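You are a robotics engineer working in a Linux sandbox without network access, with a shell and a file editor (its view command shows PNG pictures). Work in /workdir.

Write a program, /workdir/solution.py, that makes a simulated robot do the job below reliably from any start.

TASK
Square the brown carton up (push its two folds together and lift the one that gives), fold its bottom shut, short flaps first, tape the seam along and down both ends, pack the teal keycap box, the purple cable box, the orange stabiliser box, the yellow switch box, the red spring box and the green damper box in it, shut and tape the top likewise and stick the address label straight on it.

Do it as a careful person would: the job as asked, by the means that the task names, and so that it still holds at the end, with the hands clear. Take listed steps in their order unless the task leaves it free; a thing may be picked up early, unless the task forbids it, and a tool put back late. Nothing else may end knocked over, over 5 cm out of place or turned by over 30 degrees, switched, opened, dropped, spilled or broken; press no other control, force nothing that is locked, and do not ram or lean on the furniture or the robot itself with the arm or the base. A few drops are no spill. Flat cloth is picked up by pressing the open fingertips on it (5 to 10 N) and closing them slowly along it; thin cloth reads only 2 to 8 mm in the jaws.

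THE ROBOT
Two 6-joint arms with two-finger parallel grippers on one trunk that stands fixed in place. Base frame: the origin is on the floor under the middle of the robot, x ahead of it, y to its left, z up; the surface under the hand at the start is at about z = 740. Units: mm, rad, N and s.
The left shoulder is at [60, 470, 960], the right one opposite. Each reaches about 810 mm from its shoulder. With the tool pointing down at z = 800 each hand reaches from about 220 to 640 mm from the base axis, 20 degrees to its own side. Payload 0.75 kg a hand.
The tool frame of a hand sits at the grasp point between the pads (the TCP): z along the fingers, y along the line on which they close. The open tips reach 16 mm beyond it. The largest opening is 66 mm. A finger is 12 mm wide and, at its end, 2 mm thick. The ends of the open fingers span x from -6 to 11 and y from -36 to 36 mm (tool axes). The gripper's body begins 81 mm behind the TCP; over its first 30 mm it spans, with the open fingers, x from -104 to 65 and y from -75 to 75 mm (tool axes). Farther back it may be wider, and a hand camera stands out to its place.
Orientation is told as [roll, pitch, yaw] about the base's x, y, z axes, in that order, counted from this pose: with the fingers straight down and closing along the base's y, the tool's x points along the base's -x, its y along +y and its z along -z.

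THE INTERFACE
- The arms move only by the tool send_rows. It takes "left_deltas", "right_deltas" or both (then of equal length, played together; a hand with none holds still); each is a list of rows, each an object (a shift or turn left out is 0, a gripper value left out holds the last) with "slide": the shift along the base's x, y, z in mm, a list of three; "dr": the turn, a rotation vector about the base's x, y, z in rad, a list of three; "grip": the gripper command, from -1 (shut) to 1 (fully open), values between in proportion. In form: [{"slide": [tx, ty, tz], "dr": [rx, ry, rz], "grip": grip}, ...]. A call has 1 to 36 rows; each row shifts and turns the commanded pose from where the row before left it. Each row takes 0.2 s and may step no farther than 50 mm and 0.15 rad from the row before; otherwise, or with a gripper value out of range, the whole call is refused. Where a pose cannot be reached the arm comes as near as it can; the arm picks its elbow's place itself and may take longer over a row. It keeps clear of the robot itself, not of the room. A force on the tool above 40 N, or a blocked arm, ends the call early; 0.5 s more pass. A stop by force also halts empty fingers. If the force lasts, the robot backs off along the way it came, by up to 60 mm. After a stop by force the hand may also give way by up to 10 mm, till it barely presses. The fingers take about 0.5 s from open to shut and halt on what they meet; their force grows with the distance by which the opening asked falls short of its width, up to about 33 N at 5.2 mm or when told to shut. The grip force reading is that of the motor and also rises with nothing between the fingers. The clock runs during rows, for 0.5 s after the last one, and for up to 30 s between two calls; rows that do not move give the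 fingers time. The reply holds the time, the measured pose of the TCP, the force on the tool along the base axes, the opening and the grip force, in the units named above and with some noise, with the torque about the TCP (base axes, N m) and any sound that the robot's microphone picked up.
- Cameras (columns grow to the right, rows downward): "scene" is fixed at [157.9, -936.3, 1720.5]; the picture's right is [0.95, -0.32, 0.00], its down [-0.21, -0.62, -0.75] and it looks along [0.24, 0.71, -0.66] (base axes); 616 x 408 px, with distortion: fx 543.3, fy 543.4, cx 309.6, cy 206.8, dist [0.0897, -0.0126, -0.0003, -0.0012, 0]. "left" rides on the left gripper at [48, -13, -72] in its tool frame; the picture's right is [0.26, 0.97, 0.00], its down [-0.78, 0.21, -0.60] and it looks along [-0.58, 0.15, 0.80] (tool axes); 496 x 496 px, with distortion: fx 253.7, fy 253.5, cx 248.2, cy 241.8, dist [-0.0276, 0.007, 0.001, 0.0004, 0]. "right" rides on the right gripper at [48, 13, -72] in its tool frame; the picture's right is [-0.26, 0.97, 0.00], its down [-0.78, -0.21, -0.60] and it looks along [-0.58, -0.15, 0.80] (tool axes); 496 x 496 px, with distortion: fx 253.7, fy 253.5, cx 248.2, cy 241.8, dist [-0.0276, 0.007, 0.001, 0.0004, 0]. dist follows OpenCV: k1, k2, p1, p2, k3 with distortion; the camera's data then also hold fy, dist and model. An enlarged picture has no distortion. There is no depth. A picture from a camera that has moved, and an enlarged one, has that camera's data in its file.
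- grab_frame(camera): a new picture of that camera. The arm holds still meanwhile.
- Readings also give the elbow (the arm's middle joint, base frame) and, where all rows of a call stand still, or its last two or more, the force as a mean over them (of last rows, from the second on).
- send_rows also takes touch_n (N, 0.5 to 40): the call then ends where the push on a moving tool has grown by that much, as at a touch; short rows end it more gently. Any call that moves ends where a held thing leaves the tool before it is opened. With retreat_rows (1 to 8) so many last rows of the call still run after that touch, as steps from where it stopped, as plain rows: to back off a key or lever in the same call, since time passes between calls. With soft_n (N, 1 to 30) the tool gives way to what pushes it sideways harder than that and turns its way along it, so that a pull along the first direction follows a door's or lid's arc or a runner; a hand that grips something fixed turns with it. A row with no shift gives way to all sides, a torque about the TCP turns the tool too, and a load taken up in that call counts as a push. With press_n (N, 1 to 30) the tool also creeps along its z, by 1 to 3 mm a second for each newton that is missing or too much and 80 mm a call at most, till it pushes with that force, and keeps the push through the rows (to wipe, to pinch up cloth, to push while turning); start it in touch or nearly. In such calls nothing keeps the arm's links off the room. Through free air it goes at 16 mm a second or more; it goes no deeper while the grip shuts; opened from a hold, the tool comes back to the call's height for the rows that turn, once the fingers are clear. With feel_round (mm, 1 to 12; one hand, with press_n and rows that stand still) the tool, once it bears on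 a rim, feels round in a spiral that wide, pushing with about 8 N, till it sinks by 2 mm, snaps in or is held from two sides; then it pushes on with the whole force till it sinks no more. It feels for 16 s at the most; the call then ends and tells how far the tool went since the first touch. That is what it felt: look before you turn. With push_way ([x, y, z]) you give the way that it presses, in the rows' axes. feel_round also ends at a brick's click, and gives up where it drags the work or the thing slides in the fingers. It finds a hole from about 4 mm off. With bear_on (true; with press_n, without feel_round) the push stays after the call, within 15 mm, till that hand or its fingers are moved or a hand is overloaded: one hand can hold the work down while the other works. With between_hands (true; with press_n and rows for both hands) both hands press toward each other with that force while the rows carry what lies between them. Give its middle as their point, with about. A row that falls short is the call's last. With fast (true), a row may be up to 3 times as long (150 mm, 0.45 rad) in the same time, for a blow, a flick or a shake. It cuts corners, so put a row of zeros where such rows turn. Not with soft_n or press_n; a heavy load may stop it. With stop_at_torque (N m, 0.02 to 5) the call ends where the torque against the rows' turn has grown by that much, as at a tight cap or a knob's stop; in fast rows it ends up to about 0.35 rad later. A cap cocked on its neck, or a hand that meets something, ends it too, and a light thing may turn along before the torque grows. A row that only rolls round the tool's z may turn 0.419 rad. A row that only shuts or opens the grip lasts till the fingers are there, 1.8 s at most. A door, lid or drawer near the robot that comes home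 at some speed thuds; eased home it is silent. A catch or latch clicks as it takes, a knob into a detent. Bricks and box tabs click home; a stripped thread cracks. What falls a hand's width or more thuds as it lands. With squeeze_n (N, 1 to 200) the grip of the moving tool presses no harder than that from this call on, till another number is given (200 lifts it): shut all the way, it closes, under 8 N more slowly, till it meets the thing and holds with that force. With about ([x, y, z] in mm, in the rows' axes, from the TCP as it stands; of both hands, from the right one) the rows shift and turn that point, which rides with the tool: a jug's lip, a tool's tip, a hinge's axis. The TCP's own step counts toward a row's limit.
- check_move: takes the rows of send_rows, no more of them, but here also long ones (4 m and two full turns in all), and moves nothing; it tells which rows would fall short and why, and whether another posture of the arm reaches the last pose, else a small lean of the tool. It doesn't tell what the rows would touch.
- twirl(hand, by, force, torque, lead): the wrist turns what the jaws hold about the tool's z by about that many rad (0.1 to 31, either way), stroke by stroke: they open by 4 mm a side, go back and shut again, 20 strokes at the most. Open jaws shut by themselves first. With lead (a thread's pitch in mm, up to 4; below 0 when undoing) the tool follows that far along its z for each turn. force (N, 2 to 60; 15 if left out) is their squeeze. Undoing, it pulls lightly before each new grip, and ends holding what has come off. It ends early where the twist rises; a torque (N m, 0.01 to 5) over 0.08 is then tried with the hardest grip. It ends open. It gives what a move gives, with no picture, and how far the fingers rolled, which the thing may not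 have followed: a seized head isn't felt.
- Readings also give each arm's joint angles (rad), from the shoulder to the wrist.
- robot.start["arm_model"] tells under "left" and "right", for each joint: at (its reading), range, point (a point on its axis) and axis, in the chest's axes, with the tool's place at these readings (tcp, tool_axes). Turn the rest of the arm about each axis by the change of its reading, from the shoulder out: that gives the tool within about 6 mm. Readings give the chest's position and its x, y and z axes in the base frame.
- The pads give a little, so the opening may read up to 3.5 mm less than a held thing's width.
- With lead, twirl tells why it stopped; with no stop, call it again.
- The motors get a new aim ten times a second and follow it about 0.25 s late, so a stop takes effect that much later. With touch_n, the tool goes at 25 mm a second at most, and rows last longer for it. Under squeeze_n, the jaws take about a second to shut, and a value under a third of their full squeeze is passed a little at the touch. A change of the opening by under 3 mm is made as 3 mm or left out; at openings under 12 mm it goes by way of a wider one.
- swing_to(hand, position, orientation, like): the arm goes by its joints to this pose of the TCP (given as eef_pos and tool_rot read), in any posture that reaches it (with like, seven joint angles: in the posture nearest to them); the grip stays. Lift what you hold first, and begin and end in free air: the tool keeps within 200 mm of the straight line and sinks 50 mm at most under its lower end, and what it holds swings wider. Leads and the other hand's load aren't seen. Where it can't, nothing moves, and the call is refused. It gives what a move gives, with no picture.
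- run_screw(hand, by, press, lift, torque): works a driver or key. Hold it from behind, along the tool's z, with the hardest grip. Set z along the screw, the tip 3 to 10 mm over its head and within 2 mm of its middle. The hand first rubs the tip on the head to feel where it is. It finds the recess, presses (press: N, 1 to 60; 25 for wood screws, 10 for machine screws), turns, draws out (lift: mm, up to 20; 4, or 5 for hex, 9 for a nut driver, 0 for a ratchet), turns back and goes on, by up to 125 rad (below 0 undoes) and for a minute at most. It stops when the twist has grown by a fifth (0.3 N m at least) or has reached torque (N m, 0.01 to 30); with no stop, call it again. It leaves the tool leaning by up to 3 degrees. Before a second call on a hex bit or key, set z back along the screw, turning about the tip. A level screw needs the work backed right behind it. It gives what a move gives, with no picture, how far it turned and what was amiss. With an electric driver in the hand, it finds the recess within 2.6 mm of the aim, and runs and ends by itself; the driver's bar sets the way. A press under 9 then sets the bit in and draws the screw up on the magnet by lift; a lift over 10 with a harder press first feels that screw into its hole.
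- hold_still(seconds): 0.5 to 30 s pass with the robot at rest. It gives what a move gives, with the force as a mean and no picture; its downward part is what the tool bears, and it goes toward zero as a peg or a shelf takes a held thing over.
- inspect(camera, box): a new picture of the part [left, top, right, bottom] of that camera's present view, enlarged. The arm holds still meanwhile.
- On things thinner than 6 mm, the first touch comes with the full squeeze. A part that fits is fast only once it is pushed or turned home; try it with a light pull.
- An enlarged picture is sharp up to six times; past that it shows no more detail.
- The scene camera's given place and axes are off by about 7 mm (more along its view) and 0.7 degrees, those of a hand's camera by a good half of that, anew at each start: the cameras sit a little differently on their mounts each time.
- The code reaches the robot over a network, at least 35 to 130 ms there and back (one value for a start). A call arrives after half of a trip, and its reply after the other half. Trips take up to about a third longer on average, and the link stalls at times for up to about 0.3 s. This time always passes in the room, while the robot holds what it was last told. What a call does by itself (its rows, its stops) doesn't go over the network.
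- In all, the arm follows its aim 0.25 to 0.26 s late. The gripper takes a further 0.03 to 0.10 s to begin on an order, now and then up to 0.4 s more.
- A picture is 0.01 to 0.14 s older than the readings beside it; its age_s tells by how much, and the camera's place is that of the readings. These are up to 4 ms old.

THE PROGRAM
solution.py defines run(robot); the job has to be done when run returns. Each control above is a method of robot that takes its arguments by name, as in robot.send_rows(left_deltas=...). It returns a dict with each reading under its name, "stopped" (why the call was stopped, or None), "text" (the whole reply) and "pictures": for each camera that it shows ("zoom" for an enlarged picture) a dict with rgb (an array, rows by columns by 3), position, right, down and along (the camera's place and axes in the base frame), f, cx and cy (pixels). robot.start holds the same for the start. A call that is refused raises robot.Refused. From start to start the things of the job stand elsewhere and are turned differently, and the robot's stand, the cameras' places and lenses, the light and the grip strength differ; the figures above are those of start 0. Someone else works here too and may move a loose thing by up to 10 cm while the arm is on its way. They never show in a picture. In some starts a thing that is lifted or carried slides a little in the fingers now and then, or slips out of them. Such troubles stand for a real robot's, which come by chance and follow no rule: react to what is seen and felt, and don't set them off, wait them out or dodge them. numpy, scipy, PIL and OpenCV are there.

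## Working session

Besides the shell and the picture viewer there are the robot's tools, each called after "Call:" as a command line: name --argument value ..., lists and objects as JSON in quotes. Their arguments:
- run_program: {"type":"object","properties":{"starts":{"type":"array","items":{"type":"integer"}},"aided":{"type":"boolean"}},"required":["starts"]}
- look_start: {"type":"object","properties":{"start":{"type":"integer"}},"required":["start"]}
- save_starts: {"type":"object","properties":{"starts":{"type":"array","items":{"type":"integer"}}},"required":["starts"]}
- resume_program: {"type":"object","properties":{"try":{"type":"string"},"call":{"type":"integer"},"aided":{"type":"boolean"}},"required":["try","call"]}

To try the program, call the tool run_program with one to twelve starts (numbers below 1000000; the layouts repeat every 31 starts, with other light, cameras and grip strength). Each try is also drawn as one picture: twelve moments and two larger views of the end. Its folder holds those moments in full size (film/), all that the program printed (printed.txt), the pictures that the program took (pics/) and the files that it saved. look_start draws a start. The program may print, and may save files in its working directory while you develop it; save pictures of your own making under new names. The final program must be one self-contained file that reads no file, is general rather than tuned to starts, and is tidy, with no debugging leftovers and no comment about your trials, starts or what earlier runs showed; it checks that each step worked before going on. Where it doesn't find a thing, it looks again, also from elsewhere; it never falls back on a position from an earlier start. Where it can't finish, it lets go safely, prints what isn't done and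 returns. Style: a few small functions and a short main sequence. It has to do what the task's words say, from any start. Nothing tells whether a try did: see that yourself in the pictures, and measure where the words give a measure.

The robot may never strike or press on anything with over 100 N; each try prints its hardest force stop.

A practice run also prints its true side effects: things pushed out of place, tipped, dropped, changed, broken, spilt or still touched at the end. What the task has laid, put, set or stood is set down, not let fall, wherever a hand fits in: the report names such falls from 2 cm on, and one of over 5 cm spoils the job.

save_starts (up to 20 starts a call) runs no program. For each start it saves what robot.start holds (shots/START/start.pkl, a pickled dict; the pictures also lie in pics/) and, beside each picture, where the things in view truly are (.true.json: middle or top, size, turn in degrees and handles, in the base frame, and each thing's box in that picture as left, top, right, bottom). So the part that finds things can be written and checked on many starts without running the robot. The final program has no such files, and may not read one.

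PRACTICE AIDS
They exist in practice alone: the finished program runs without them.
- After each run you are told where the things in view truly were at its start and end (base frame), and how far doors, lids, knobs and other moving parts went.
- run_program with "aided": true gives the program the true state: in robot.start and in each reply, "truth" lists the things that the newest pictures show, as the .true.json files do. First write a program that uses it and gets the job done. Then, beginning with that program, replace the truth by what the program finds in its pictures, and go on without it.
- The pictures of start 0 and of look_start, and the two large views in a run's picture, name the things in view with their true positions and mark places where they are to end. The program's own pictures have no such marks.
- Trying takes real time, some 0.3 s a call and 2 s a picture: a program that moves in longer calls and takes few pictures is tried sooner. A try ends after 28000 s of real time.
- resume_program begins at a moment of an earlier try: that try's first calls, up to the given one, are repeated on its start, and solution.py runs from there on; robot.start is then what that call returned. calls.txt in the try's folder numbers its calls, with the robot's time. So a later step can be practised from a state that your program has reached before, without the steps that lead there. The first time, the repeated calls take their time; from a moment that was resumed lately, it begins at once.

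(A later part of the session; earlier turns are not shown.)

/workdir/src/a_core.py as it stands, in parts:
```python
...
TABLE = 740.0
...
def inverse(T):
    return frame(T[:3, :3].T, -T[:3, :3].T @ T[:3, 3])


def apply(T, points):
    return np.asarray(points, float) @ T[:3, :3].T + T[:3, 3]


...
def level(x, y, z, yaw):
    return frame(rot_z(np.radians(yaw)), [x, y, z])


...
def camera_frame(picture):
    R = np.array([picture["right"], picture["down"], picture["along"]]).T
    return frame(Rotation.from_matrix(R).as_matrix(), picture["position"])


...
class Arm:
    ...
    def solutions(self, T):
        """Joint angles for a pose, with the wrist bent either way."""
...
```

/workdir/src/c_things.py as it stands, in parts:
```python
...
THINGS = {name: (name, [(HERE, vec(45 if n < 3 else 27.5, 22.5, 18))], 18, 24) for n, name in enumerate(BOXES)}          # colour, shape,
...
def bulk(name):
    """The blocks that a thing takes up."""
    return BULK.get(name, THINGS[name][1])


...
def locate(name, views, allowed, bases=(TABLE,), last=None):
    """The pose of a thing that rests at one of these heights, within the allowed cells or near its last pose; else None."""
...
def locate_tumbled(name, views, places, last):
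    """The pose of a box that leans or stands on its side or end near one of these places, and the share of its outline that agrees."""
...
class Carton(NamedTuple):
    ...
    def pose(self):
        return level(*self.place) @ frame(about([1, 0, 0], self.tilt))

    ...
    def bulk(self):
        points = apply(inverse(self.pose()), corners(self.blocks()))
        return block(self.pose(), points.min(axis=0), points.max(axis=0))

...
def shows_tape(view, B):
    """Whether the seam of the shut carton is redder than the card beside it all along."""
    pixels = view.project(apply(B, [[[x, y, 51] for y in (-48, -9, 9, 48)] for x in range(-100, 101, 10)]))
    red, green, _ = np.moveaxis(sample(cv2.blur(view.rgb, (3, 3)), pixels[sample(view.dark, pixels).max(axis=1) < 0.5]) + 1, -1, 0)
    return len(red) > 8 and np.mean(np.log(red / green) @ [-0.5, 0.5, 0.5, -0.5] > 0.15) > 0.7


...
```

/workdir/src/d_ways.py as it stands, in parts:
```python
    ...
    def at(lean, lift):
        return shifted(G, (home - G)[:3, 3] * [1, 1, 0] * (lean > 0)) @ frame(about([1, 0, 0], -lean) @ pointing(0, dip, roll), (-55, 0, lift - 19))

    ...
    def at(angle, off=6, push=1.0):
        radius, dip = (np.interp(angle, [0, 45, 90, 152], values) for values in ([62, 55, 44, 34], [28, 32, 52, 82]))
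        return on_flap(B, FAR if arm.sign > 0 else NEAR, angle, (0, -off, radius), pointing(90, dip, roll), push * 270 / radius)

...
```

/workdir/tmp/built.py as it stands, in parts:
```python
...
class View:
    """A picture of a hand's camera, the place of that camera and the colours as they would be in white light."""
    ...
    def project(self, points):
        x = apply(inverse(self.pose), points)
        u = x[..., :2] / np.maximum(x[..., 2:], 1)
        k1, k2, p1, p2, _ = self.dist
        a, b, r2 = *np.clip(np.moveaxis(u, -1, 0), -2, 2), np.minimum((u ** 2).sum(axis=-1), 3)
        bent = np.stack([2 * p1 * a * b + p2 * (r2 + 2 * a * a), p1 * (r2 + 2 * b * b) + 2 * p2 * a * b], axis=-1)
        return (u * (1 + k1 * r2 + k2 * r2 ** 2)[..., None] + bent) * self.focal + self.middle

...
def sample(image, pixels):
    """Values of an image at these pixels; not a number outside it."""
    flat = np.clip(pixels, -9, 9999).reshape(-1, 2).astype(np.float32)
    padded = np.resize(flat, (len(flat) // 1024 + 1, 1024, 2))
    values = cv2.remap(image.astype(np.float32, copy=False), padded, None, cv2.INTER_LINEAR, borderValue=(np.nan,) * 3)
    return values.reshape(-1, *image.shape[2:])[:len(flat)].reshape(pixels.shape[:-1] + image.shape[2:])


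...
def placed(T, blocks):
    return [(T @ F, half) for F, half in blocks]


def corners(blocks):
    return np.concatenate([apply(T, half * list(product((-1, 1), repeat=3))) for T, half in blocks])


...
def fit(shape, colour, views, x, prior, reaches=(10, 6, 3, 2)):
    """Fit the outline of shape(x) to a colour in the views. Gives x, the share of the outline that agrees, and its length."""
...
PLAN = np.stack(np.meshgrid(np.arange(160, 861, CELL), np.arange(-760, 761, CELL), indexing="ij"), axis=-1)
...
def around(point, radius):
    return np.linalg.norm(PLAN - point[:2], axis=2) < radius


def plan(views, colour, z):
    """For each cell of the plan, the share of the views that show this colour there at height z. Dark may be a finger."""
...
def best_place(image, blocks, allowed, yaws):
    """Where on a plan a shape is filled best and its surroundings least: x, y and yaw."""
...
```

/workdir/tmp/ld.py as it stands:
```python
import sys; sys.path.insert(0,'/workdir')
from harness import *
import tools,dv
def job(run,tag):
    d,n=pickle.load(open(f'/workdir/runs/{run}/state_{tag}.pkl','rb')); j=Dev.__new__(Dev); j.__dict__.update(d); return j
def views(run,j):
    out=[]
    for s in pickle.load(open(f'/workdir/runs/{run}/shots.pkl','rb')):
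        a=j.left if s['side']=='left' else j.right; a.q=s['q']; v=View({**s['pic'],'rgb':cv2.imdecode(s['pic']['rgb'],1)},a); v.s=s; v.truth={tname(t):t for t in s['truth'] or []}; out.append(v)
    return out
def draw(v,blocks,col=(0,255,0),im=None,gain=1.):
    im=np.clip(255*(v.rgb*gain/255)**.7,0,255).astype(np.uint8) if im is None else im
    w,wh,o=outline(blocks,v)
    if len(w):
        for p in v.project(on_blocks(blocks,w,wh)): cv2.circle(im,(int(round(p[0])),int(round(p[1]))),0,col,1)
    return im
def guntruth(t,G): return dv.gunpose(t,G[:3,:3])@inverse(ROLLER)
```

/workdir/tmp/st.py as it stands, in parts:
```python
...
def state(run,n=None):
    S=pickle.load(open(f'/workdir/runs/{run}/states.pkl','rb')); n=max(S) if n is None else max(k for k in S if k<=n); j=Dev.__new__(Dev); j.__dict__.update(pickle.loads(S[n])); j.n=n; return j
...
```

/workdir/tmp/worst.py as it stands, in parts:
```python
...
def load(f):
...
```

```bash
cd /workdir; cat src/c_things.py | sed -n 1,175p
```

```text
from b_see import *


# ---------------------------------------------------------------- the things of the job

HERE = np.eye(4)
BOXES = ("teal", "purple", "orange", "yellow", "red", "green")
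ROLL, ROLLER = frame(p=(36.5, 8.5, 0)), frame(p=(141.5, -50.5, 0))          # on the tape gun, which points along x from its handle
HANDLE = [block(HERE, (-153, -28, -11), (-21.5, -6, 11)), block(HERE, (-153, -23, -16), (-21.5, -11, 16))]
ON_EDGE = frame(about([0, 1, 0], -7) @ about([1, 0, 0], 90))          # the gun standing on its roller and the end of its handle
THINGS = {name: (name, [(HERE, vec(45 if n < 3 else 27.5, 22.5, 18))], 18, 24) for n, name in enumerate(BOXES)}          # colour, shape,
THINGS["gun"] = ("blue", HANDLE + disc(ROLL, 37, 27, 29), 29, 48)                                # height of its middle and of its colour
THINGS["label"] = ("white", [(HERE, vec(57, 38, 0.2))], 75, 75)
THINGS["flat carton"] = ("card", [(HERE, vec(195, 126, 4))], 8, 10)
BULK = {"gun": [block(HERE, (-153, -30, -29), (-21, -4, 17)), block(HERE, (-21, -63, -29), (154, 63, 32))],
        "label": [block(HERE, (-57, -60, -75), (84, 60, 1))]}
LOADS = {"gun": (4.4, (20, 0, 0), ROLLER[:3, 3]), **dict.fromkeys(BOXES, (1.0, (0, 0, 0), (0, 0, 0)))}          # weight, its centre, where it pushes
RIGHT, FAR, LEFT, NEAR = range(4)          # the carton's walls
LONG, SHORT = [RIGHT, LEFT], [FAR, NEAR]


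def bulk(name):
    """The blocks that a thing takes up."""
    return BULK.get(name, THINGS[name][1])


def either_way(spot):
    return [spot, spot @ level(0, 0, 0, 180)]


def locate(name, views, allowed, bases=(TABLE,), last=None):
    """The pose of a thing that rests at one of these heights, within the allowed cells or near its last pose; else None."""
    colour, blocks, middle, top = THINGS[name]
    places = [(x, y, base + middle, yaw) for base in bases
              for x, y, yaw in [best_place(plan(views, colour, base + top), blocks, allowed, range(0, 360, 6))]]
    guesses = [(x, y, z, yaw + more) for x, y, z, yaw in places for more in ((0, 60, 120) if name in BOXES else (0,))]
    if last is not None:
        guesses.append((*last[:2, 3], bases[0] + middle, heading(last[:3, 0])))
    fits = [fit(lambda p: placed(level(*p), blocks), colour, views, guess, [10, 10, 3, 12], (14, 8, 4, 2)) for guess in guesses]
    p, share, length = max(fits, key=lambda found: found[1] * found[2])
    share *= length > 25
    if name == "gun":
        return level(*p[:2], TABLE + middle, p[3]) if share > 0.42 else None
    pose = level(*p) if share > 0.42 else None
    if name in BOXES and share < 0.7:
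        tumbled, better = locate_tumbled(name, views, places, last)
        pose = tumbled if better > max(0.6, share + 0.15) else pose
    return None if pose is None else max(either_way(pose), key=lambda T: T[:3, 0] @ (HERE if last is None else last)[:3, 0])


def locate_tumbled(name, views, places, last):
    """The pose of a box that leans or stands on its side or end near one of these places, and the share of its outline that agrees."""
    def turned(T, p):          # its lowest corner keeps its height
        moved = shifted(T @ frame(turn(p[:3])), p[3:])
        return shifted(moved, (np.abs(moved[2, :3]) - np.abs(T[2, :3])) @ half * UP)

    half, tilts = THINGS[name][1][0][1], np.radians([(0, 25), (0, -25), (30, 0), (-30, 0), (0, 90), (90, 0)])
    guesses = [turned(level(x, y, z, yaw + more), [*tilt, 0, 0, 0, 0]) for x, y, z, yaw in places for more in range(0, 180, 45) for tilt in tilts]
    fits = [(*fit(lambda p: [(turned(T, p), half)], name, views, np.zeros(6), [0.25, 0.25, 0.25, 15, 15, 3], (24, 14, 8, 4, 2)), T)
            for T in guesses + ([] if last is None else [last])]
    p, share, length, T = max(fits, key=lambda found: found[1] * found[2])
    top = UP + 0.3 * unit(vec(60, 470, T[2, 3]) - T[:3, 3])          # of upright faces, the one toward the left shoulder counts as the top
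    rolled = [(turned(T, p) @ frame(about([1, 0, 0], roll)), roll % 180 / 200) for roll in range(0, 360, 90)]
    return max(rolled, key=lambda option: option[0][:3, 2] @ top - option[1])[0], share * (length > 35)


def locate_tipped_gun(view, allowed):
    """The pose of the tape gun if it stands on its edge rather than lies flat. The handle gives the place, the roll the rest."""
    blocks, fits = HANDLE + disc(ROLL, 54, -21, 27), []
    x, y, yaw = best_place(plan([view], "blue", TABLE + 27), [(HERE, vec(66, 14, 11))], allowed, range(0, 180, 6))
    for way, (rest, middle) in product((yaw, yaw + 180), ((HERE, (87, 17, 29)), (ON_EDGE, (87, 0, 46)))):
        guess = [*apply(level(x, y, TABLE, way), middle), way]
        fits.append((*fit(lambda p: placed(level(*p) @ rest, blocks), "blue tape", [view], guess, [10, 10, 1, 12], (14, 8, 4, 2)), rest))
    p, share, length, rest = max(fits, key=lambda found: found[1] * found[2])
    return level(*p) if rest is ON_EDGE and share > 0.5 and length > 35 else None


class Carton(NamedTuple):
    """A state of the carton. Its x runs along the seam, its y across, its z to the end that is worked on."""
    place: np.ndarray          # x, y, z and yaw
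    tilt: float = 90.0
    skew: float = 2.2          # the angle between two walls
    flaps: np.ndarray = np.zeros(4)
    under: float = 0.0         # the angle of the flaps at the other end

    def pose(self):
        return level(*self.place) @ frame(about([1, 0, 0], self.tilt))

    def moved(self, T, **changes):
        return self._replace(place=vec(*T[:3, 3], heading(T[:3, 0])), **changes)

    def folded(self, sides, angle):
        return self._replace(flaps=np.where(np.isin(range(4), sides), angle, self.flaps))

    def stands_at(self, T, mm, degrees):
        return alike(self.pose(), T, mm, degrees)

    def contains(self, T):
        return bool(self.under) and (np.abs(apply(inverse(self.pose()), T[:3, 3])[:2]) < [115, 80]).all()

    def blocks(self):
        blocks = []
        for side in range(4):
            W, (width, height) = wall(self.pose(), side, self.skew), ((115, 48), (80, 44))[side % 2]
            blocks += [block(W, (-width, -3, -height), (width, 0, height)),
                       block(flap(W, side, self.flaps[side]), (2 - width, -3, 0), (width - 2, 0, 80)),
                       block(flap(W @ frame(rot_y(np.pi)), side, self.under), (2 - width, -3, 0), (width - 2, 0, 80))]
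        return blocks

    def bulk(self):
        points = apply(inverse(self.pose()), corners(self.blocks()))
        return block(self.pose(), points.min(axis=0), points.max(axis=0))

    def match(self, views):
        """Fit it to the views. Gives the share of its outline that agrees, and the fitted carton."""
        def state(x):
            return self._replace(place=x[:4], skew=x[4], flaps=x[5:])

        skew = 0.01 if self.skew < 5 else 15 if self.tilt else 1.5 if self.under else 3.5
        flaps = np.where((self.flaps > 88) | (self.tilt > 0), 0.01, [12, 2, 12, 2])
        x, share, length = fit(lambda x: state(x).blocks(), "card", views, np.r_[self.place, self.skew, self.flaps],
                               np.r_[20, 20, 1.5, 10, skew, flaps], (20, 12, 7, 4, 2))
        return share * (length > 40), state(x)


def wall(B, side, skew=90.0):
    """The middle of the inner face of a wall: x along it, y inward, z toward its flap."""
    across = 160 * rot_z(np.radians(skew))[:, 0]
    corners = [vec(-115, -80, 0), vec(115, -80, 0), vec(115, -80, 0) + across, vec(-115, -80, 0) + across]
    a, b = corners[side], corners[(side + 1) % 4]
    return B @ level(*(a + b) / 2, heading(b - a))


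def flap(W, side, angle):
    """The hinge of a wall's flap that is folded inward by angle: z runs out along the flap."""
    return W @ frame(about([1, 0, 0], -angle), (0, 0, (48, 44)[side % 2]))


def shows_tape(view, B):
    """Whether the seam of the shut carton is redder than the card beside it all along."""
    pixels = view.project(apply(B, [[[x, y, 51] for y in (-48, -9, 9, 48)] for x in range(-100, 101, 10)]))
    red, green, _ = np.moveaxis(sample(cv2.blur(view.rgb, (3, 3)), pixels[sample(view.dark, pixels).max(axis=1) < 0.5]) + 1, -1, 0)
    return len(red) > 8 and np.mean(np.log(red / green) @ [-0.5, 0.5, 0.5, -0.5] > 0.15) > 0.7


def bent_label(T, droop):
    """The label as it hangs from the fingers that hold its near end."""
    return [block(T, (-57, -38, -0.2), (-19, 38, 0.2)), block(T @ frame(rot_y(np.radians(droop)), (-19, 0, 0)), (0, -38, -0.2), (76, 38, 0.2))]
```

```bash
cd /workdir; grep -n "def recover" -A32 src/e_job.py; grep -n "LEANS" src/d_ways.py; grep -n "def box_grasps" -A14 src/d_ways.py; grep -n "^def fit" -A48 src/b_see.py; cat tmp/ld2.py; cat tmp/st.py; cat drops.py
```

```text
277:    def recover(self):
278-        """Get the hands clear and find out anew where things are."""
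279-        self.let_go()
280-        if self.carton is not None:
281-            self.see_carton()
282-            for name in set(self.at) - set(self.obstacles):
283-                if not (name in BOXES and self.carton.under and self.search_carton(name)):
284-                    self.search(name)
285-
286-    def plan_work(self):
287-        """Choose where the carton is to lie and stand, clear of the tape gun."""
288-        edge = apply(self.at["gun"], ROLL[:3, 3])[1] + 54
289-        fold = max(edge + 50, -250)
290-        self.flat, self.slide = level(400, fold + 195, TABLE + 8, -90), max(65, fold + 215)
291-        self.standing = level(385, max(15, edge + 138), TABLE + 129, -90)
292-        self.taping = level(385 - 0.6 * max(0, edge + 147), max(-20, edge + 127), TABLE + 129, -22)
293-
294-    def middle(self):
295-        """The middle of the flat carton."""
296-        return level(*self.carton.place) @ frame(p=(80, 0, -75))
297-
298-    def clear_room(self):
299-        """Set aside the boxes that lie where the carton and the hands need room, or where the left hand cannot get at them."""
300-        left, standing = self.left, [block(PACKING, (-125, -155, -50), (125, 155, 130))]
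301-        room = [(blend(self.middle(), self.flat, t), vec(205, 136, 50)) for t in np.linspace(0, 1, 6)] + standing
302-        room += [block(self.flat, (-345, -48, -50), (0, 48, 50)), block(self.flat, (self.slide - 330, -110, -50), (0, 110, 50)),
303-                 block(PACKING, (-40, 0, -50), (40, 245, 50))]
304-        for name in sorted(BOXES, key=lambda name: -self.at[name][1, 3]):
305-            if not any(self.grasps(left, name, self.at[name])):
306-                spot = apply(self.middle(), np.clip(apply(inverse(self.middle()), [380, 30, 0]), [-140, -70, 22], [140, 70, 22]))
307-                self.carry(self.right, name, [level(*spot, yaw) for yaw in (45, 20, 70, 0, 90, 135)])
308-                self.rest(self.right)
309-            if distance(room, corners(self.obstacles[name])).min() < 0 or not any(self.grasps(left, name, self.at[name], more=standing)):
6:LEANS = sorted(product(range(-48, 49, 12), range(-32, 33, 8)), key=lambda lean: lean[0] ** 2 + 2 * lean[1] ** 2)          # pitch and sideways
22:def box_grasps(pitch, side, off=0):
23-    """Tool poses on a box, from either end, the camera toward its longer part."""
24-    return [frame(about(UP, yaw) @ about([1, 0, 0], side)) @ frame(pointing(0, 90 - pitch, 180), (-off, 0, 13 + abs(side) / 10)) for yaw in (0, 180)]
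25-
26-
27-def clear_of(name, T, distance):
28-    """The pose of a hand on its way to the grasp T, or from it."""
29-    return shifted(T, distance * UP) if name == "gun" else backed(T, distance)
30-
31-
32-def lowering(spot):
33-    """The way of a thing down on a spot."""
34-    return [shifted(spot, lift * UP) for lift in (85, 22, 0)]
35-
36-
194:def fit(shape, colour, views, x, prior, reaches=(10, 6, 3, 2)):
195-    """Fit the outline of shape(x) to a colour in the views. Gives x, the share of the outline that agrees, and its length."""
196-    masks = [cv2.morphologyEx(view.mask(colour), cv2.MORPH_CLOSE, np.ones((3, 3))) for view in views]
197-    origin = x = np.asarray(x, float)
198-    for reach in reaches:
199-        blocks, seen, plain = shape(x), [], 0
200-        for view, mask in zip(views, masks):
201-            which, where, out = outline(blocks, view)
202-            if len(which):
203-                pixels, normals, found, clear = borders(view, mask, on_blocks(blocks, which, where), out, reach, colour in ("white", "cool"))
204-                seen.append((view, which[found], where[found], pixels[found], normals[found]))
205-                plain += (clear | found).sum()
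206-
207-        def misses(x):
208-            blocks = shape(x)
209-            return np.concatenate([[]] + [((view.project(on_blocks(blocks, which, where)) - pixels) * normals).sum(axis=1)
210-                                          for view, which, where, pixels, normals in seen])
211-
212-        for _ in range(3):
213-            x = solve(misses, x, max(1.2, reach / 2), np.asarray(prior, float), origin)
214-    agree = (np.abs(misses(x)) < 1.3).sum()
215-    return x, agree / max(plain, 1), agree
216-
217-
218-def seek(blocks, colour, views, reach, turning):
219-    """The level shift and turn, of up to reach mm and turning degrees, that best lays the shape's outline on a colour."""
220-    middle, step = stacked(blocks)[0][:, :3, 3].mean(axis=0), max(reach / 10, 4)
221-    shifts = np.array([[x, y, 0] for x in np.arange(-reach, reach + 1, step) for y in np.arange(-reach, reach + 1, step)])
222-    yaws = np.linspace(-turning, turning, 2 * int(turning / 7) + 1)
223-    score = np.zeros((len(yaws), len(shifts)))
224-    for view in views:
225-        which, where, out = (a[::3] for a in outline(blocks, view))
226-        if len(which):
227-            mask = cv2.GaussianBlur(view.mask(colour) + 0.4 * view.dark, (0, 0), 2)
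228-            for side in (-1, 1):
229-                points = on_blocks(blocks, which, where) - middle + side * step * out / np.linalg.norm(out, axis=1, keepdims=True)
230-                for k, yaw in enumerate(yaws):
231-                    values = sample(mask, view.project(apply(level(*middle, yaw), points) + shifts[:, None]))
232-                    score[k] -= side * np.nan_to_num(values, nan=0.4).sum(axis=1)
233-    k, n = np.unravel_index(score.argmax(), score.shape)
234-    return level(*(middle + shifts[n]), yaws[k]) @ frame(p=-middle)
235-
236-
237-# ---------------------------------------------------------------- the table from above
238-
239-CELL = 4.0
240-PLAN = np.stack(np.meshgrid(np.arange(160, 861, CELL), np.arange(-760, 761, CELL), indexing="ij"), axis=-1)
241-
242-
from st import *
def shots(run):
    j=state(run); out=[]
    for s in pickle.load(open(f'/workdir/runs/{run}/shots.pkl','rb')):
        a=j.left if s['side']=='left' else j.right; a.q=s['q']; v=View({**s['pic'],'rgb':cv2.imdecode(s['pic']['rgb'],1)},a); v.s=s; v.truth={tname(t):t for t in s['truth'] or []}; out.append(v)
    return j,out
def show(ims,cols=3,name='m'):
    while len(ims)%cols: ims.append(np.zeros_like(ims[0]))
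    cv2.imwrite(f'/workdir/tmp/{name}.png',np.vstack([np.hstack(ims[i:i+cols]) for i in range(0,len(ims),cols)])[...,::-1])
from ld import *
def state(run,n=None):
    S=pickle.load(open(f'/workdir/runs/{run}/states.pkl','rb')); n=max(S) if n is None else max(k for k in S if k<=n); j=Dev.__new__(Dev); j.__dict__.update(pickle.loads(S[n])); j.n=n; return j
if __name__=='__main__':
  for n in sys.argv[2:]:
    j=state(sys.argv[1],int(n))
    for a in j.arms:
        _,p,T=a.chain(a.q); print(j.n,a.side[0],'q',np.degrees(a.q).round(),'elbow',p[2].round(),'wrist',p[3].round(),'tip',apply(a.true(),TIP).round(1),'z',T[:3,2].round(2).tolist(),'F',a.force,'gap',a.gap)
"""development only: deliberate drops"""
from harness import *
def drop(name,where,pitch=0,ends=False,opening=1):
    """where(j): pose of the box at which the fingers open"""
    def f(j):
        a=j.left
        if not any(j.grasps(a,name,j.at[name],[(pitch,0)])): j.carry(a,name,(s for s in j.free_spots(name,j.obstacles['carton'],j.obstacles['carton'],[(pitch,0)])))
        H=box_grasps(pitch,0)
        if ends: H=[level(0,0,0,90)@h for h in H]
        H=[h for h in H if j.can_hold(a,name,j.at[name]@h)]
        hold=j.approach(a,name,H,60,36,1); del j.obstacles[name]; j.grip(a,-1,20); j.lifted[name]=H0=level(0,0,0,90*ends)@box_grasps(pitch,0)[0]; j.hold(a,name,H0)
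        j.go(a,shifted(j.at[name]@hold,90*UP),free=True)
        P=where(j); ways=[[shifted(T,70*UP)@H0,T@H0] for T in P]; w=ways[j.travel(a,*ways)]; j.go(a,w[1],step=8)
        with suppress(Failed): j.grip(a,opening)
        a.carry(); j.go(a,backed(w[1],50),shifted(backed(w[1],50),60*UP),free=True)
        j.scene(P[0][:3,3],150); j.say('dropped',name,j.fresh.get(name,{}).get('centre'),'call',j.robot.n); j.keep()
    return f
def found(name):
    def f(j):
        j.recover(); T=j.at[name]; j.say('found',name,T[:3,3].round(),'x',T[:3,0].round(2).tolist(),'z',T[:3,2].round(2).tolist(),'true',j.truth[name]['centre'])
    return f
def spot(j,name): return next(s for s in j.free_spots(name,j.obstacles['carton'],j.obstacles['carton'],LEANS[:1]) if s[0,3]>400 and s[1,3]<400)[:3,3]
def on_end(name,pitch):
    return drop(name,lambda j:[level(*spot(j,name)[:2],TABLE+THINGS[name][1][0][1][0]+2,yaw)@frame(about([0,1,0],np.sign(pitch)*90)) for yaw in (0,180,30,210)],pitch)
def leaning(name,other):
    return drop(name,lambda j:[j.at[other]@level(0,s*(THINGS[name][1][0][1][0]+12),39,y) for s in (1,-1) for y in (90,-90)])
def inside(name,x,y,z,yaw):
    return drop(name,lambda j:[j.carton.pose()@level(x,y,z,yaw+k) for k in (0,180)])
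def peek(j): j.peek('end')
```

```bash
cd /workdir; (python3 replay.py 115_start317 2>&1 | tail -22); ls runs/115_start317/pics/*.png | xargs -n1 basename | tr '\n' ' '; grep -n "def clamping" -A22 src/d_ways.py
```

```text
  688   carton 262 [365.  28. 790. -20.] skew 92 [-56.  -1. -51.  -1.]
  697   seat purple [0. 0. 0.] [0. 0. 0.]
  707 == 12 pack the purple box done at call 269
  750   carton 294 [365.  23. 790. -20.] skew 92 [-56.  -1. -50.  -1.]
  764 == 13 pack the orange box done at call 300
  778   carton 310 [371.  21. 790. -20.] skew 92 [-56.  -1. -51.  -1.]
  798 == 14 pack the yellow box done at call 317
  817   carton 328 [371.  21. 790. -20.] skew 92 [-57.  -1. -51.  -1.]
  836 == 15 pack the red box done at call 335
  853   carton 345 [371.  21. 790. -20.] skew 92 [-56.  -1. -50.  -1.]
  866 == 16 pack the green box done at call 351
  872   carton 355 [372.  22. 791. -20.] skew 92 [-58.  -1. -57.  -1.]
  953   carton 372 [372.  14. 790. -26.] skew 92 [50. 92. 50. 92.]
  953 == 17 shut the top done at call 372
  972   carton 383 [375.  15. 791. -26.] skew 92 [49. 92. 52. 92.]
 1044   carton 405 [374.  16. 792. -26.] skew 92 [90. 92. 90. 92.]
 1050 == 18 tape the top done at call 407
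 1064   gun put aside [ 0. 18.] -12
 1064 == 19 put the tape gun back done at call 413
 1124 == 20 stick the label on done at call 433
 1154 == 21 smooth it down done at call 441
 1154 END
000_left.png 000_right.png 000_scene.png 002_left.png 003_right.png 006_left.png 007_right.png 009_left.png 010_right.png 013_left.png 014_right.png 016_left.png 017_right.png 020_left.png 021_right.png 023_left.png 024_right.png 027_left.png 029_left.png 037_left.png 044_left.png 047_left.png 055_left.png 067_left.png 069_right.png 082_left.png 085_right.png 087_left.png 089_right.png 103_left.png 106_right.png 108_left.png 110_right.png 122_left.png 124_right.png 133_left.png 135_right.png 148_left.png 150_right.png 159_left.png 161_right.png 163_right.png 165_right.png 172_right.png 178_right.png 181_right.png 186_right.png 188_left.png 194_right.png 213_left.png 214_left.png 218_right.png 232_left.png 234_right.png 236_left.png 238_right.png 247_left.png 249_right.png 251_left.png 253_right.png 262_left.png 265_right.png 274_left.png 276_right.png 278_left.png 280_left.png 286_right.png 288_left.png 296_left.png 298_left.png 304_right.png 307_left.png 315_left.png 317_left.png 323_left.png 329_left.png 331_left.png 337_right.png 340_left.png 346_left.png 348_left.png 354_right.png 357_left.png 365_left.png 367_left.png 373_right.png 376_left.png 383_left.png 385_left.png 391_right.png 393_left.png 399_left.png 401_right.png 418_left.png 420_right.png 422_right.png 424_right.png 429_right.png 431_left.png 436_right.png 455_left.png 456_left.png 459_right.png 466_right.png 468_right.png 477_left.png 491_left.png 133:def clamping(arm, start, end, over):
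134-    """Clamp the carton between the open hands and carry it from start to end, turning it over on the way if asked to."""
135-    def at(axis, dip, half_turns=0.0, off=0, push=13, down=0):
136-        T = axis @ frame(rot_y(np.pi * half_turns)) @ tip_at((0, -arm.sign * (83 + off), 0), pointing(90 * arm.sign, dip, 180))
137-        return T, arm.sign * push * axis[:3, 1] - down * UP
138-
139-    first, last, high = shifted(start, (15 - 30 * over) * UP), shifted(end, 15 * UP), level(420, 0, TABLE + 185, -8)
140-    dip, turned = (14, 0) if over else (-14, 1)
141-    way = [at(shifted(first, 50 * UP), dip, turned, 45, 0), at(first, dip, turned, 14, 0), at(first, dip, turned),
142-           at(shifted(first, 18 * UP), 0.85 * dip, turned)]
143-    if over:
144-        way += [at(blend(first, high, 0.7), 4), *[at(high, 0, t) for t in np.linspace(0, 1, 13)], at(blend(last, high, 0.6), -4, 1)]
145-    return way + [at(shifted(last, 18 * UP), -14, 1)], [at(last, -14, 1, down=1), at(last, -14, 1, 14, 0), at(shifted(last, 60 * UP), -14, 1, 45, 0)]
146-
147-
148-def stowing(arm, B, name):
149-    """The ways of a box into its slot, from either end of it; where the arm would be too short, the box leans toward it."""
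150-    def at(short, aside, lift, end):
151-        box = B @ level(x - short, y + aside, height - 25 + lift, yaw + end)
152-        lean = np.clip((arm.stretch(box @ arm.hold) - 578) / 210, 0, 0.3)
153-        return frame(turn(lean * unit(np.cross(UP, arm.shoulder - box[:3, 3]))) @ box[:3, :3], box[:3, 3])
154-
155-    x, y, height, yaw, off = SLOTS[name]
```

```bash
cd /workdir; python3 - <<'E'
import cv2,numpy as np,glob
ims=[]
for n in (213,218,232,234,236,238,247,249,251,253,262,265):
    f=glob.glob(f'/workdir/runs/115_start317/pics/{n:03d}_*.png')[0]; im=cv2.imread(f); im=(255*(im/255)**.7).astype(np.uint8); cv2.putText(im,f.split('/')[-1],(3,14),0,.5,(0,255,0),1); ims.append(cv2.resize(im,(400,400)))
cv2.imwrite('/workdir/tmp/m2.png',np.vstack([np.hstack(ims[i:i+4]) for i in range(0,12,4)]))
E
cd tmp; cat > t_end.py <<'E'
from st import *
import glob,json,time
j=state('115_start371')
def V(run,n,j=j):
    f=glob.glob(f'/workdir/runs/{run}/pics/{n:03d}_*.png')[0]; p=json.load(open(f[:-3]+'json')); p['rgb']=cv2.imread(f)[...,::-1].copy()
    a=j.left if 'left' in f[-10:] else j.right; T=camera_frame(p)@inverse(a.eye); Q=a.solutions(T); a.q=min(Q,key=lambda q:np.abs(q-np.radians([10,-30,105,0,75,0]))[:3].sum()+abs(q[3])); return View(p,a)
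if __name__=='__main__':
  name='yellow'; colour,blocks,middle,top=THINGS[name]; anywhere=around(j.at[name][:3,3],200)
  for ns in ([322],[324],[339],[341],[339,341],[343],[351],[353],[341,343],[343,351]):
    views=[V('115_start371',n) for n in ns]; t=time.time()
    places=[(x,y,TABLE+middle,yaw) for x,y,yaw in [best_place(plan(views,colour,TABLE+top),blocks,anywhere,range(0,360,6))]]
    fits=[fit(lambda p: placed(level(*p), blocks), colour, views, (x,y,z,yaw+m), [10, 10, 3, 12], (14, 8, 4, 2)) for x,y,z,yaw in places for m in (0,60,120)]
    p,share,length=max(fits,key=lambda f:f[1]*f[2]); T,b=locate_tumbled(name,views,places,None)
    print(ns,'flat',p.round(),'%.2f'%share,length,'| tumbled',T[:3,3].round(),'x',T[:3,0].round(2),'z',T[:3,2].round(2),'%.2f'%b,'%.1fs'%(time.time()-t))
E
python3 t_end.py; cd ..; python3 replay.py 115_start317 2>&1 | grep -A14 "7 tape"
```

```text
[322] flat [438. 502. 756. 270.] 0.82 77 | tumbled [438. 509. 771.] x [ 0.02  0.   -1.  ] z [-1.   -0.01 -0.02] 0.64 0.7s
[324] flat [439. 503. 757. 270.] 0.95 109 | tumbled [439. 502. 756.] x [-0.   -1.    0.02] z [-0.03  0.02  1.  ] 0.96 0.8s
[339] flat [454. 503. 757. 373.] 0.57 20 | tumbled [444. 499. 766.] x [-0.01 -0.01 -1.  ] z [-0.11 -0.99  0.01] 0.00 0.6s
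[341] flat [451. 502. 758. 176.] 0.51 19 | tumbled [444. 499. 766.] x [-0.   -0.01 -1.  ] z [-0.11 -0.99  0.01] 1.00 0.6s
[339, 341] flat [462. 507. 756. 291.] 0.49 32 | tumbled [444. 499. 765.] x [-0.   -0.01 -1.  ] z [-0.11 -0.99  0.01] 1.00 0.9s
[343] flat [445. 512. 754. 359.] 0.51 44 | tumbled [443. 498. 766.] x [-0. -0. -1.] z [-0.12 -0.99  0.  ] 1.00 0.7s
[351] flat [451. 496. 751. 353.] 0.78 73 | tumbled [451. 497. 751.] x [ 0.99 -0.12  0.06] z [-0.06 -0.    1.  ] 1.00 0.7s
[353] flat [448. 500. 758. 353.] 0.85 105 | tumbled [448. 500. 758.] x [ 0.99 -0.12  0.01] z [-0.    0.02  1.  ] 0.96 0.7s
[341, 343] flat [442. 507. 755. 268.] 0.42 50 | tumbled [443. 498. 766.] x [ 0. -0. -1.] z [-0.12 -0.99  0.  ] 1.00 1.1s
[343, 351] flat [450. 497. 752. 173.] 0.42 76 | tumbled [443. 498. 766.] x [ 0.03 -0.02 -1.  ] z [-0.12 -0.99  0.01] 0.88 1.1s
  450 == 7 tape the bottom done at call 181
  465   gun put aside [ 0. 18.] -12
  465 == 8 put the tape gun back done at call 187
  512   carton 197 [361.  25. 871. -20.] skew 91 [90. 92. 90. 92.]
  512 MISHAP at call 197 require:15 < turn_over:508
Mishap: the carton is not turned over
  516   carton 201 [361.  24. 871. -20.] skew 91 [90. 92. 90. 92.]
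  558   carton 211 [362.  23. 871. -20.] skew 88 [90. 92. 90. 92.]
  558 MISHAP at call 211 require:15 < turn_over:508
Mishap: the carton is not turned over
  561   carton 215 [362.  23. 871. -20.] skew 88 [90. 92. 90. 92.]
  603   carton 225 [363.  24. 791. -20.] skew 91 [ 2.  1. -0. -0.]
  603 == 9 turn the carton over done at call 225
  639   carton 235 [364.  27. 792. -20.] skew 92 [-57.  -1. -58.  -1.]
  639 == 10 open it wide done at call 235
```

View /workdir/tmp/m2.png

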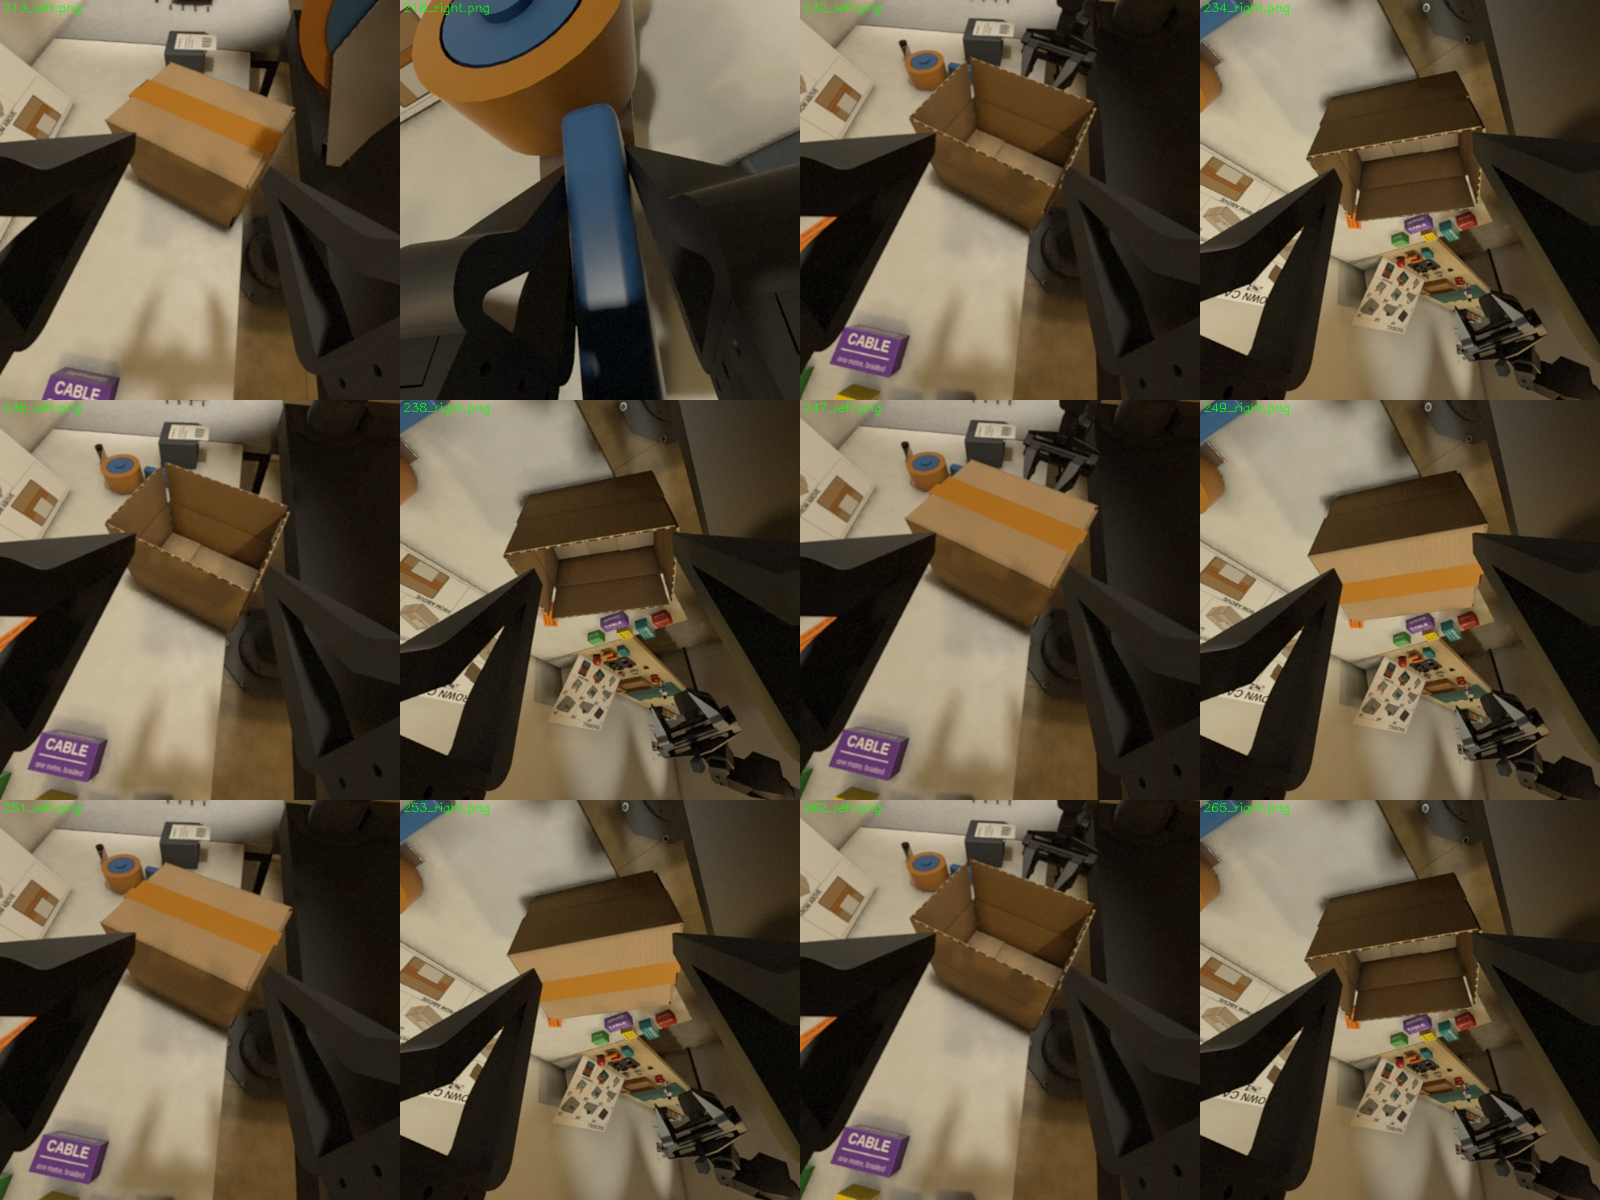

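```bash
cd /workdir; grep -n "^def alike" -A5 src/*.py; grep -n "^def solve" -A16 src/*.py; grep -n "^def looks" -A12 src/*.py; cd tmp; cat > t_end2.py <<'E'
from t_end import *
name='yellow'; anywhere=np.maximum.accumulate(j.table)&(PLAN[...,0]<770)
def show(n,T): print(n,None if T is None else (T[:3,3].round(),'x',T[:3,0].round(2),'z',T[:3,2].round(2)))
R='115_start371'; last=j.at[name]; show('at',last)
for ns in ([339],[339,341]):
    T=locate(name,[V(R,n) for n in ns],anywhere,(TABLE,TABLE+36),last); show(ns,T)
for n in (343,351,353):
    b=corners(placed(T,bulk(name)))[:,2].min(); T=locate(name,[V(R,n)],around(T[:3,3],130),[b],T); show((n,b),T)
j2=state('115_start317')
for n,z in ((213,0),(232,1),(234,1),(236,1),(238,1),(247,1),(249,1),(251,1),(253,1),(262,1),(265,1)):
    v=V('115_start317',n,j2); B=level(361,24,871,-20) if z else state('115_start317',181).carton.pose()
    pixels = v.project(apply(B, [[[x, y, 51] for y in (-48, -9, 9, 48)] for x in range(-100, 101, 10)]))
    red, green, _ = np.moveaxis(sample(cv2.blur(v.rgb, (3, 3)), pixels[sample(v.dark, pixels).max(axis=1) < 0.5]) + 1, -1, 0)
    print(n,shows_tape(v,B),len(red),np.percentile(np.log(red / green) @ [-0.5, 0.5, 0.5, -0.5],[10,30,50,90]).round(2))
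E
python3 t_end2.py
```

```text
src/a_core.py:99:def alike(A, B, mm, degrees):
src/a_core.py-100-    """Whether two poses differ by less than this, seen from above."""
src/a_core.py-101-    return np.linalg.norm(A[:2, 3] - B[:2, 3]) < mm and A[:3, 0] @ B[:3, 0] > np.cos(np.radians(degrees))
src/a_core.py-102-
src/a_core.py-103-
src/a_core.py-104-def blend(A, B, t):
src/b_see.py:64:def solve(residuals, x, scale, prior, origin=0):
src/b_see.py-65-    """One robust Gauss-Newton step. prior tells how far each number is expected to lie from origin."""
src/b_see.py-66-    r = residuals(x)
src/b_see.py-67-    weight = 1 / (1 + (r / scale) ** 2) / scale
src/b_see.py-68-    J = np.array([(residuals(x + step) - r) * 100 * weight for step in np.diag(prior) / 100]).T
src/b_see.py-69-    return x - prior * np.linalg.solve(J.T @ J + np.eye(len(x)), J.T @ (r * weight) + (x - origin) / prior)
src/b_see.py-70-
src/b_see.py-71-
src/b_see.py-72-def matches(views):
src/b_see.py-73-    """Features that two views share: the numbers of the views and the two rays."""
src/b_see.py-74-    found, rows, sift = [], [], cv2.SIFT_create(1200, contrastThreshold=0.02, enable_precise_upscale=True)
src/b_see.py-75-    for view in views:
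src/b_see.py-76-        grey = cv2.cvtColor(np.sqrt(view.rgb * 255), cv2.COLOR_RGB2GRAY).astype(np.uint8)
src/b_see.py-77-        points, marks = sift.detectAndCompute(grey, 1 - cv2.dilate(view.dark.astype(np.uint8) & (cv2.blur(grey, (9, 9)) < 110), np.ones((7, 7))))
src/b_see.py-78-        found.append(None if len(points) < 9 else (view.rays([p.pt for p in points]), np.sqrt(marks / marks.sum(axis=1, keepdims=True))))
src/b_see.py-79-    for i, j in combinations([k for k, f in enumerate(found) if f], 2):
src/b_see.py-80-        unlike = 1 - found[i][1] @ found[j][1].T
src/d_ways.py:14:def looks(arm, point, distance, steeper):
src/d_ways.py-15-    """Poses from which the hand's camera sees a point, a little above the middle of its picture."""
src/d_ways.py-16-    bearing = heading(point - arm.shoulder)
src/d_ways.py-17-    return [frame(R @ about([1, 0, 0], -12), point - distance * R[:, 2]) @ inverse(arm.eye)
src/d_ways.py-18-            for steep, swing in ((52, 0), (52, -25), (65, 0), (52, 25), (40, 0), (80, 0))
src/d_ways.py-19-            for R in (pointing(bearing + swing * arm.sign, steep + steeper, roll) for roll in (-90, 90))]
src/d_ways.py-20-
src/d_ways.py-21-
src/d_ways.py-22-def box_grasps(pitch, side, off=0):
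src/d_ways.py-23-    """Tool poses on a box, from either end, the camera toward its longer part."""
src/d_ways.py-24-    return [frame(about(UP, yaw) @ about([1, 0, 0], side)) @ frame(pointing(0, 90 - pitch, 180), (-off, 0, 13 + abs(side) / 10)) for yaw in (0, 180)]
src/d_ways.py-25-
src/d_ways.py-26-
at (array([438., 502., 756.]), 'x', array([0.01, 1.  , 0.  ]), 'z', array([0., 0., 1.]))
[339] None
[339, 341] (array([444., 499., 765.]), 'x', array([0.  , 0.01, 1.  ]), 'z', array([-0.11, -0.99,  0.01]))
(343, np.float64(737.4988120168236)) (array([446., 513., 753.]), 'x', array([ 0.99, -0.12,  0.  ]), 'z', array([0., 0., 1.]))
(351, np.float64(734.7488153570964)) (array([451., 496., 750.]), 'x', array([ 0.99, -0.12,  0.  ]), 'z', array([0., 0., 1.]))
(353, np.float64(732.2241392805778)) (array([448., 500., 758.]), 'x', array([ 0.99, -0.12,  0.  ]), 'z', array([0., 0., 1.]))
213 True 21 [0.27 0.28 0.28 0.29]
232 False 20 [-0.01  0.02  0.09  0.12]
234 False 19 [-0.05 -0.03 -0.03 -0.01]
236 False 20 [-0.03 -0.    0.09  0.14]
238 False 19 [-0.07 -0.04 -0.03  0.  ]
247 False 21 [0.06 0.1  0.13 0.19]
249 True 19 [0.26 0.27 0.27 0.28]
251 False 21 [0.1  0.12 0.16 0.23]
253 True 19 [0.26 0.27 0.27 0.28]
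262 False 20 [0.   0.02 0.09 0.13]
265 False 19 [-0.08 -0.04 -0.03 -0.01]
```

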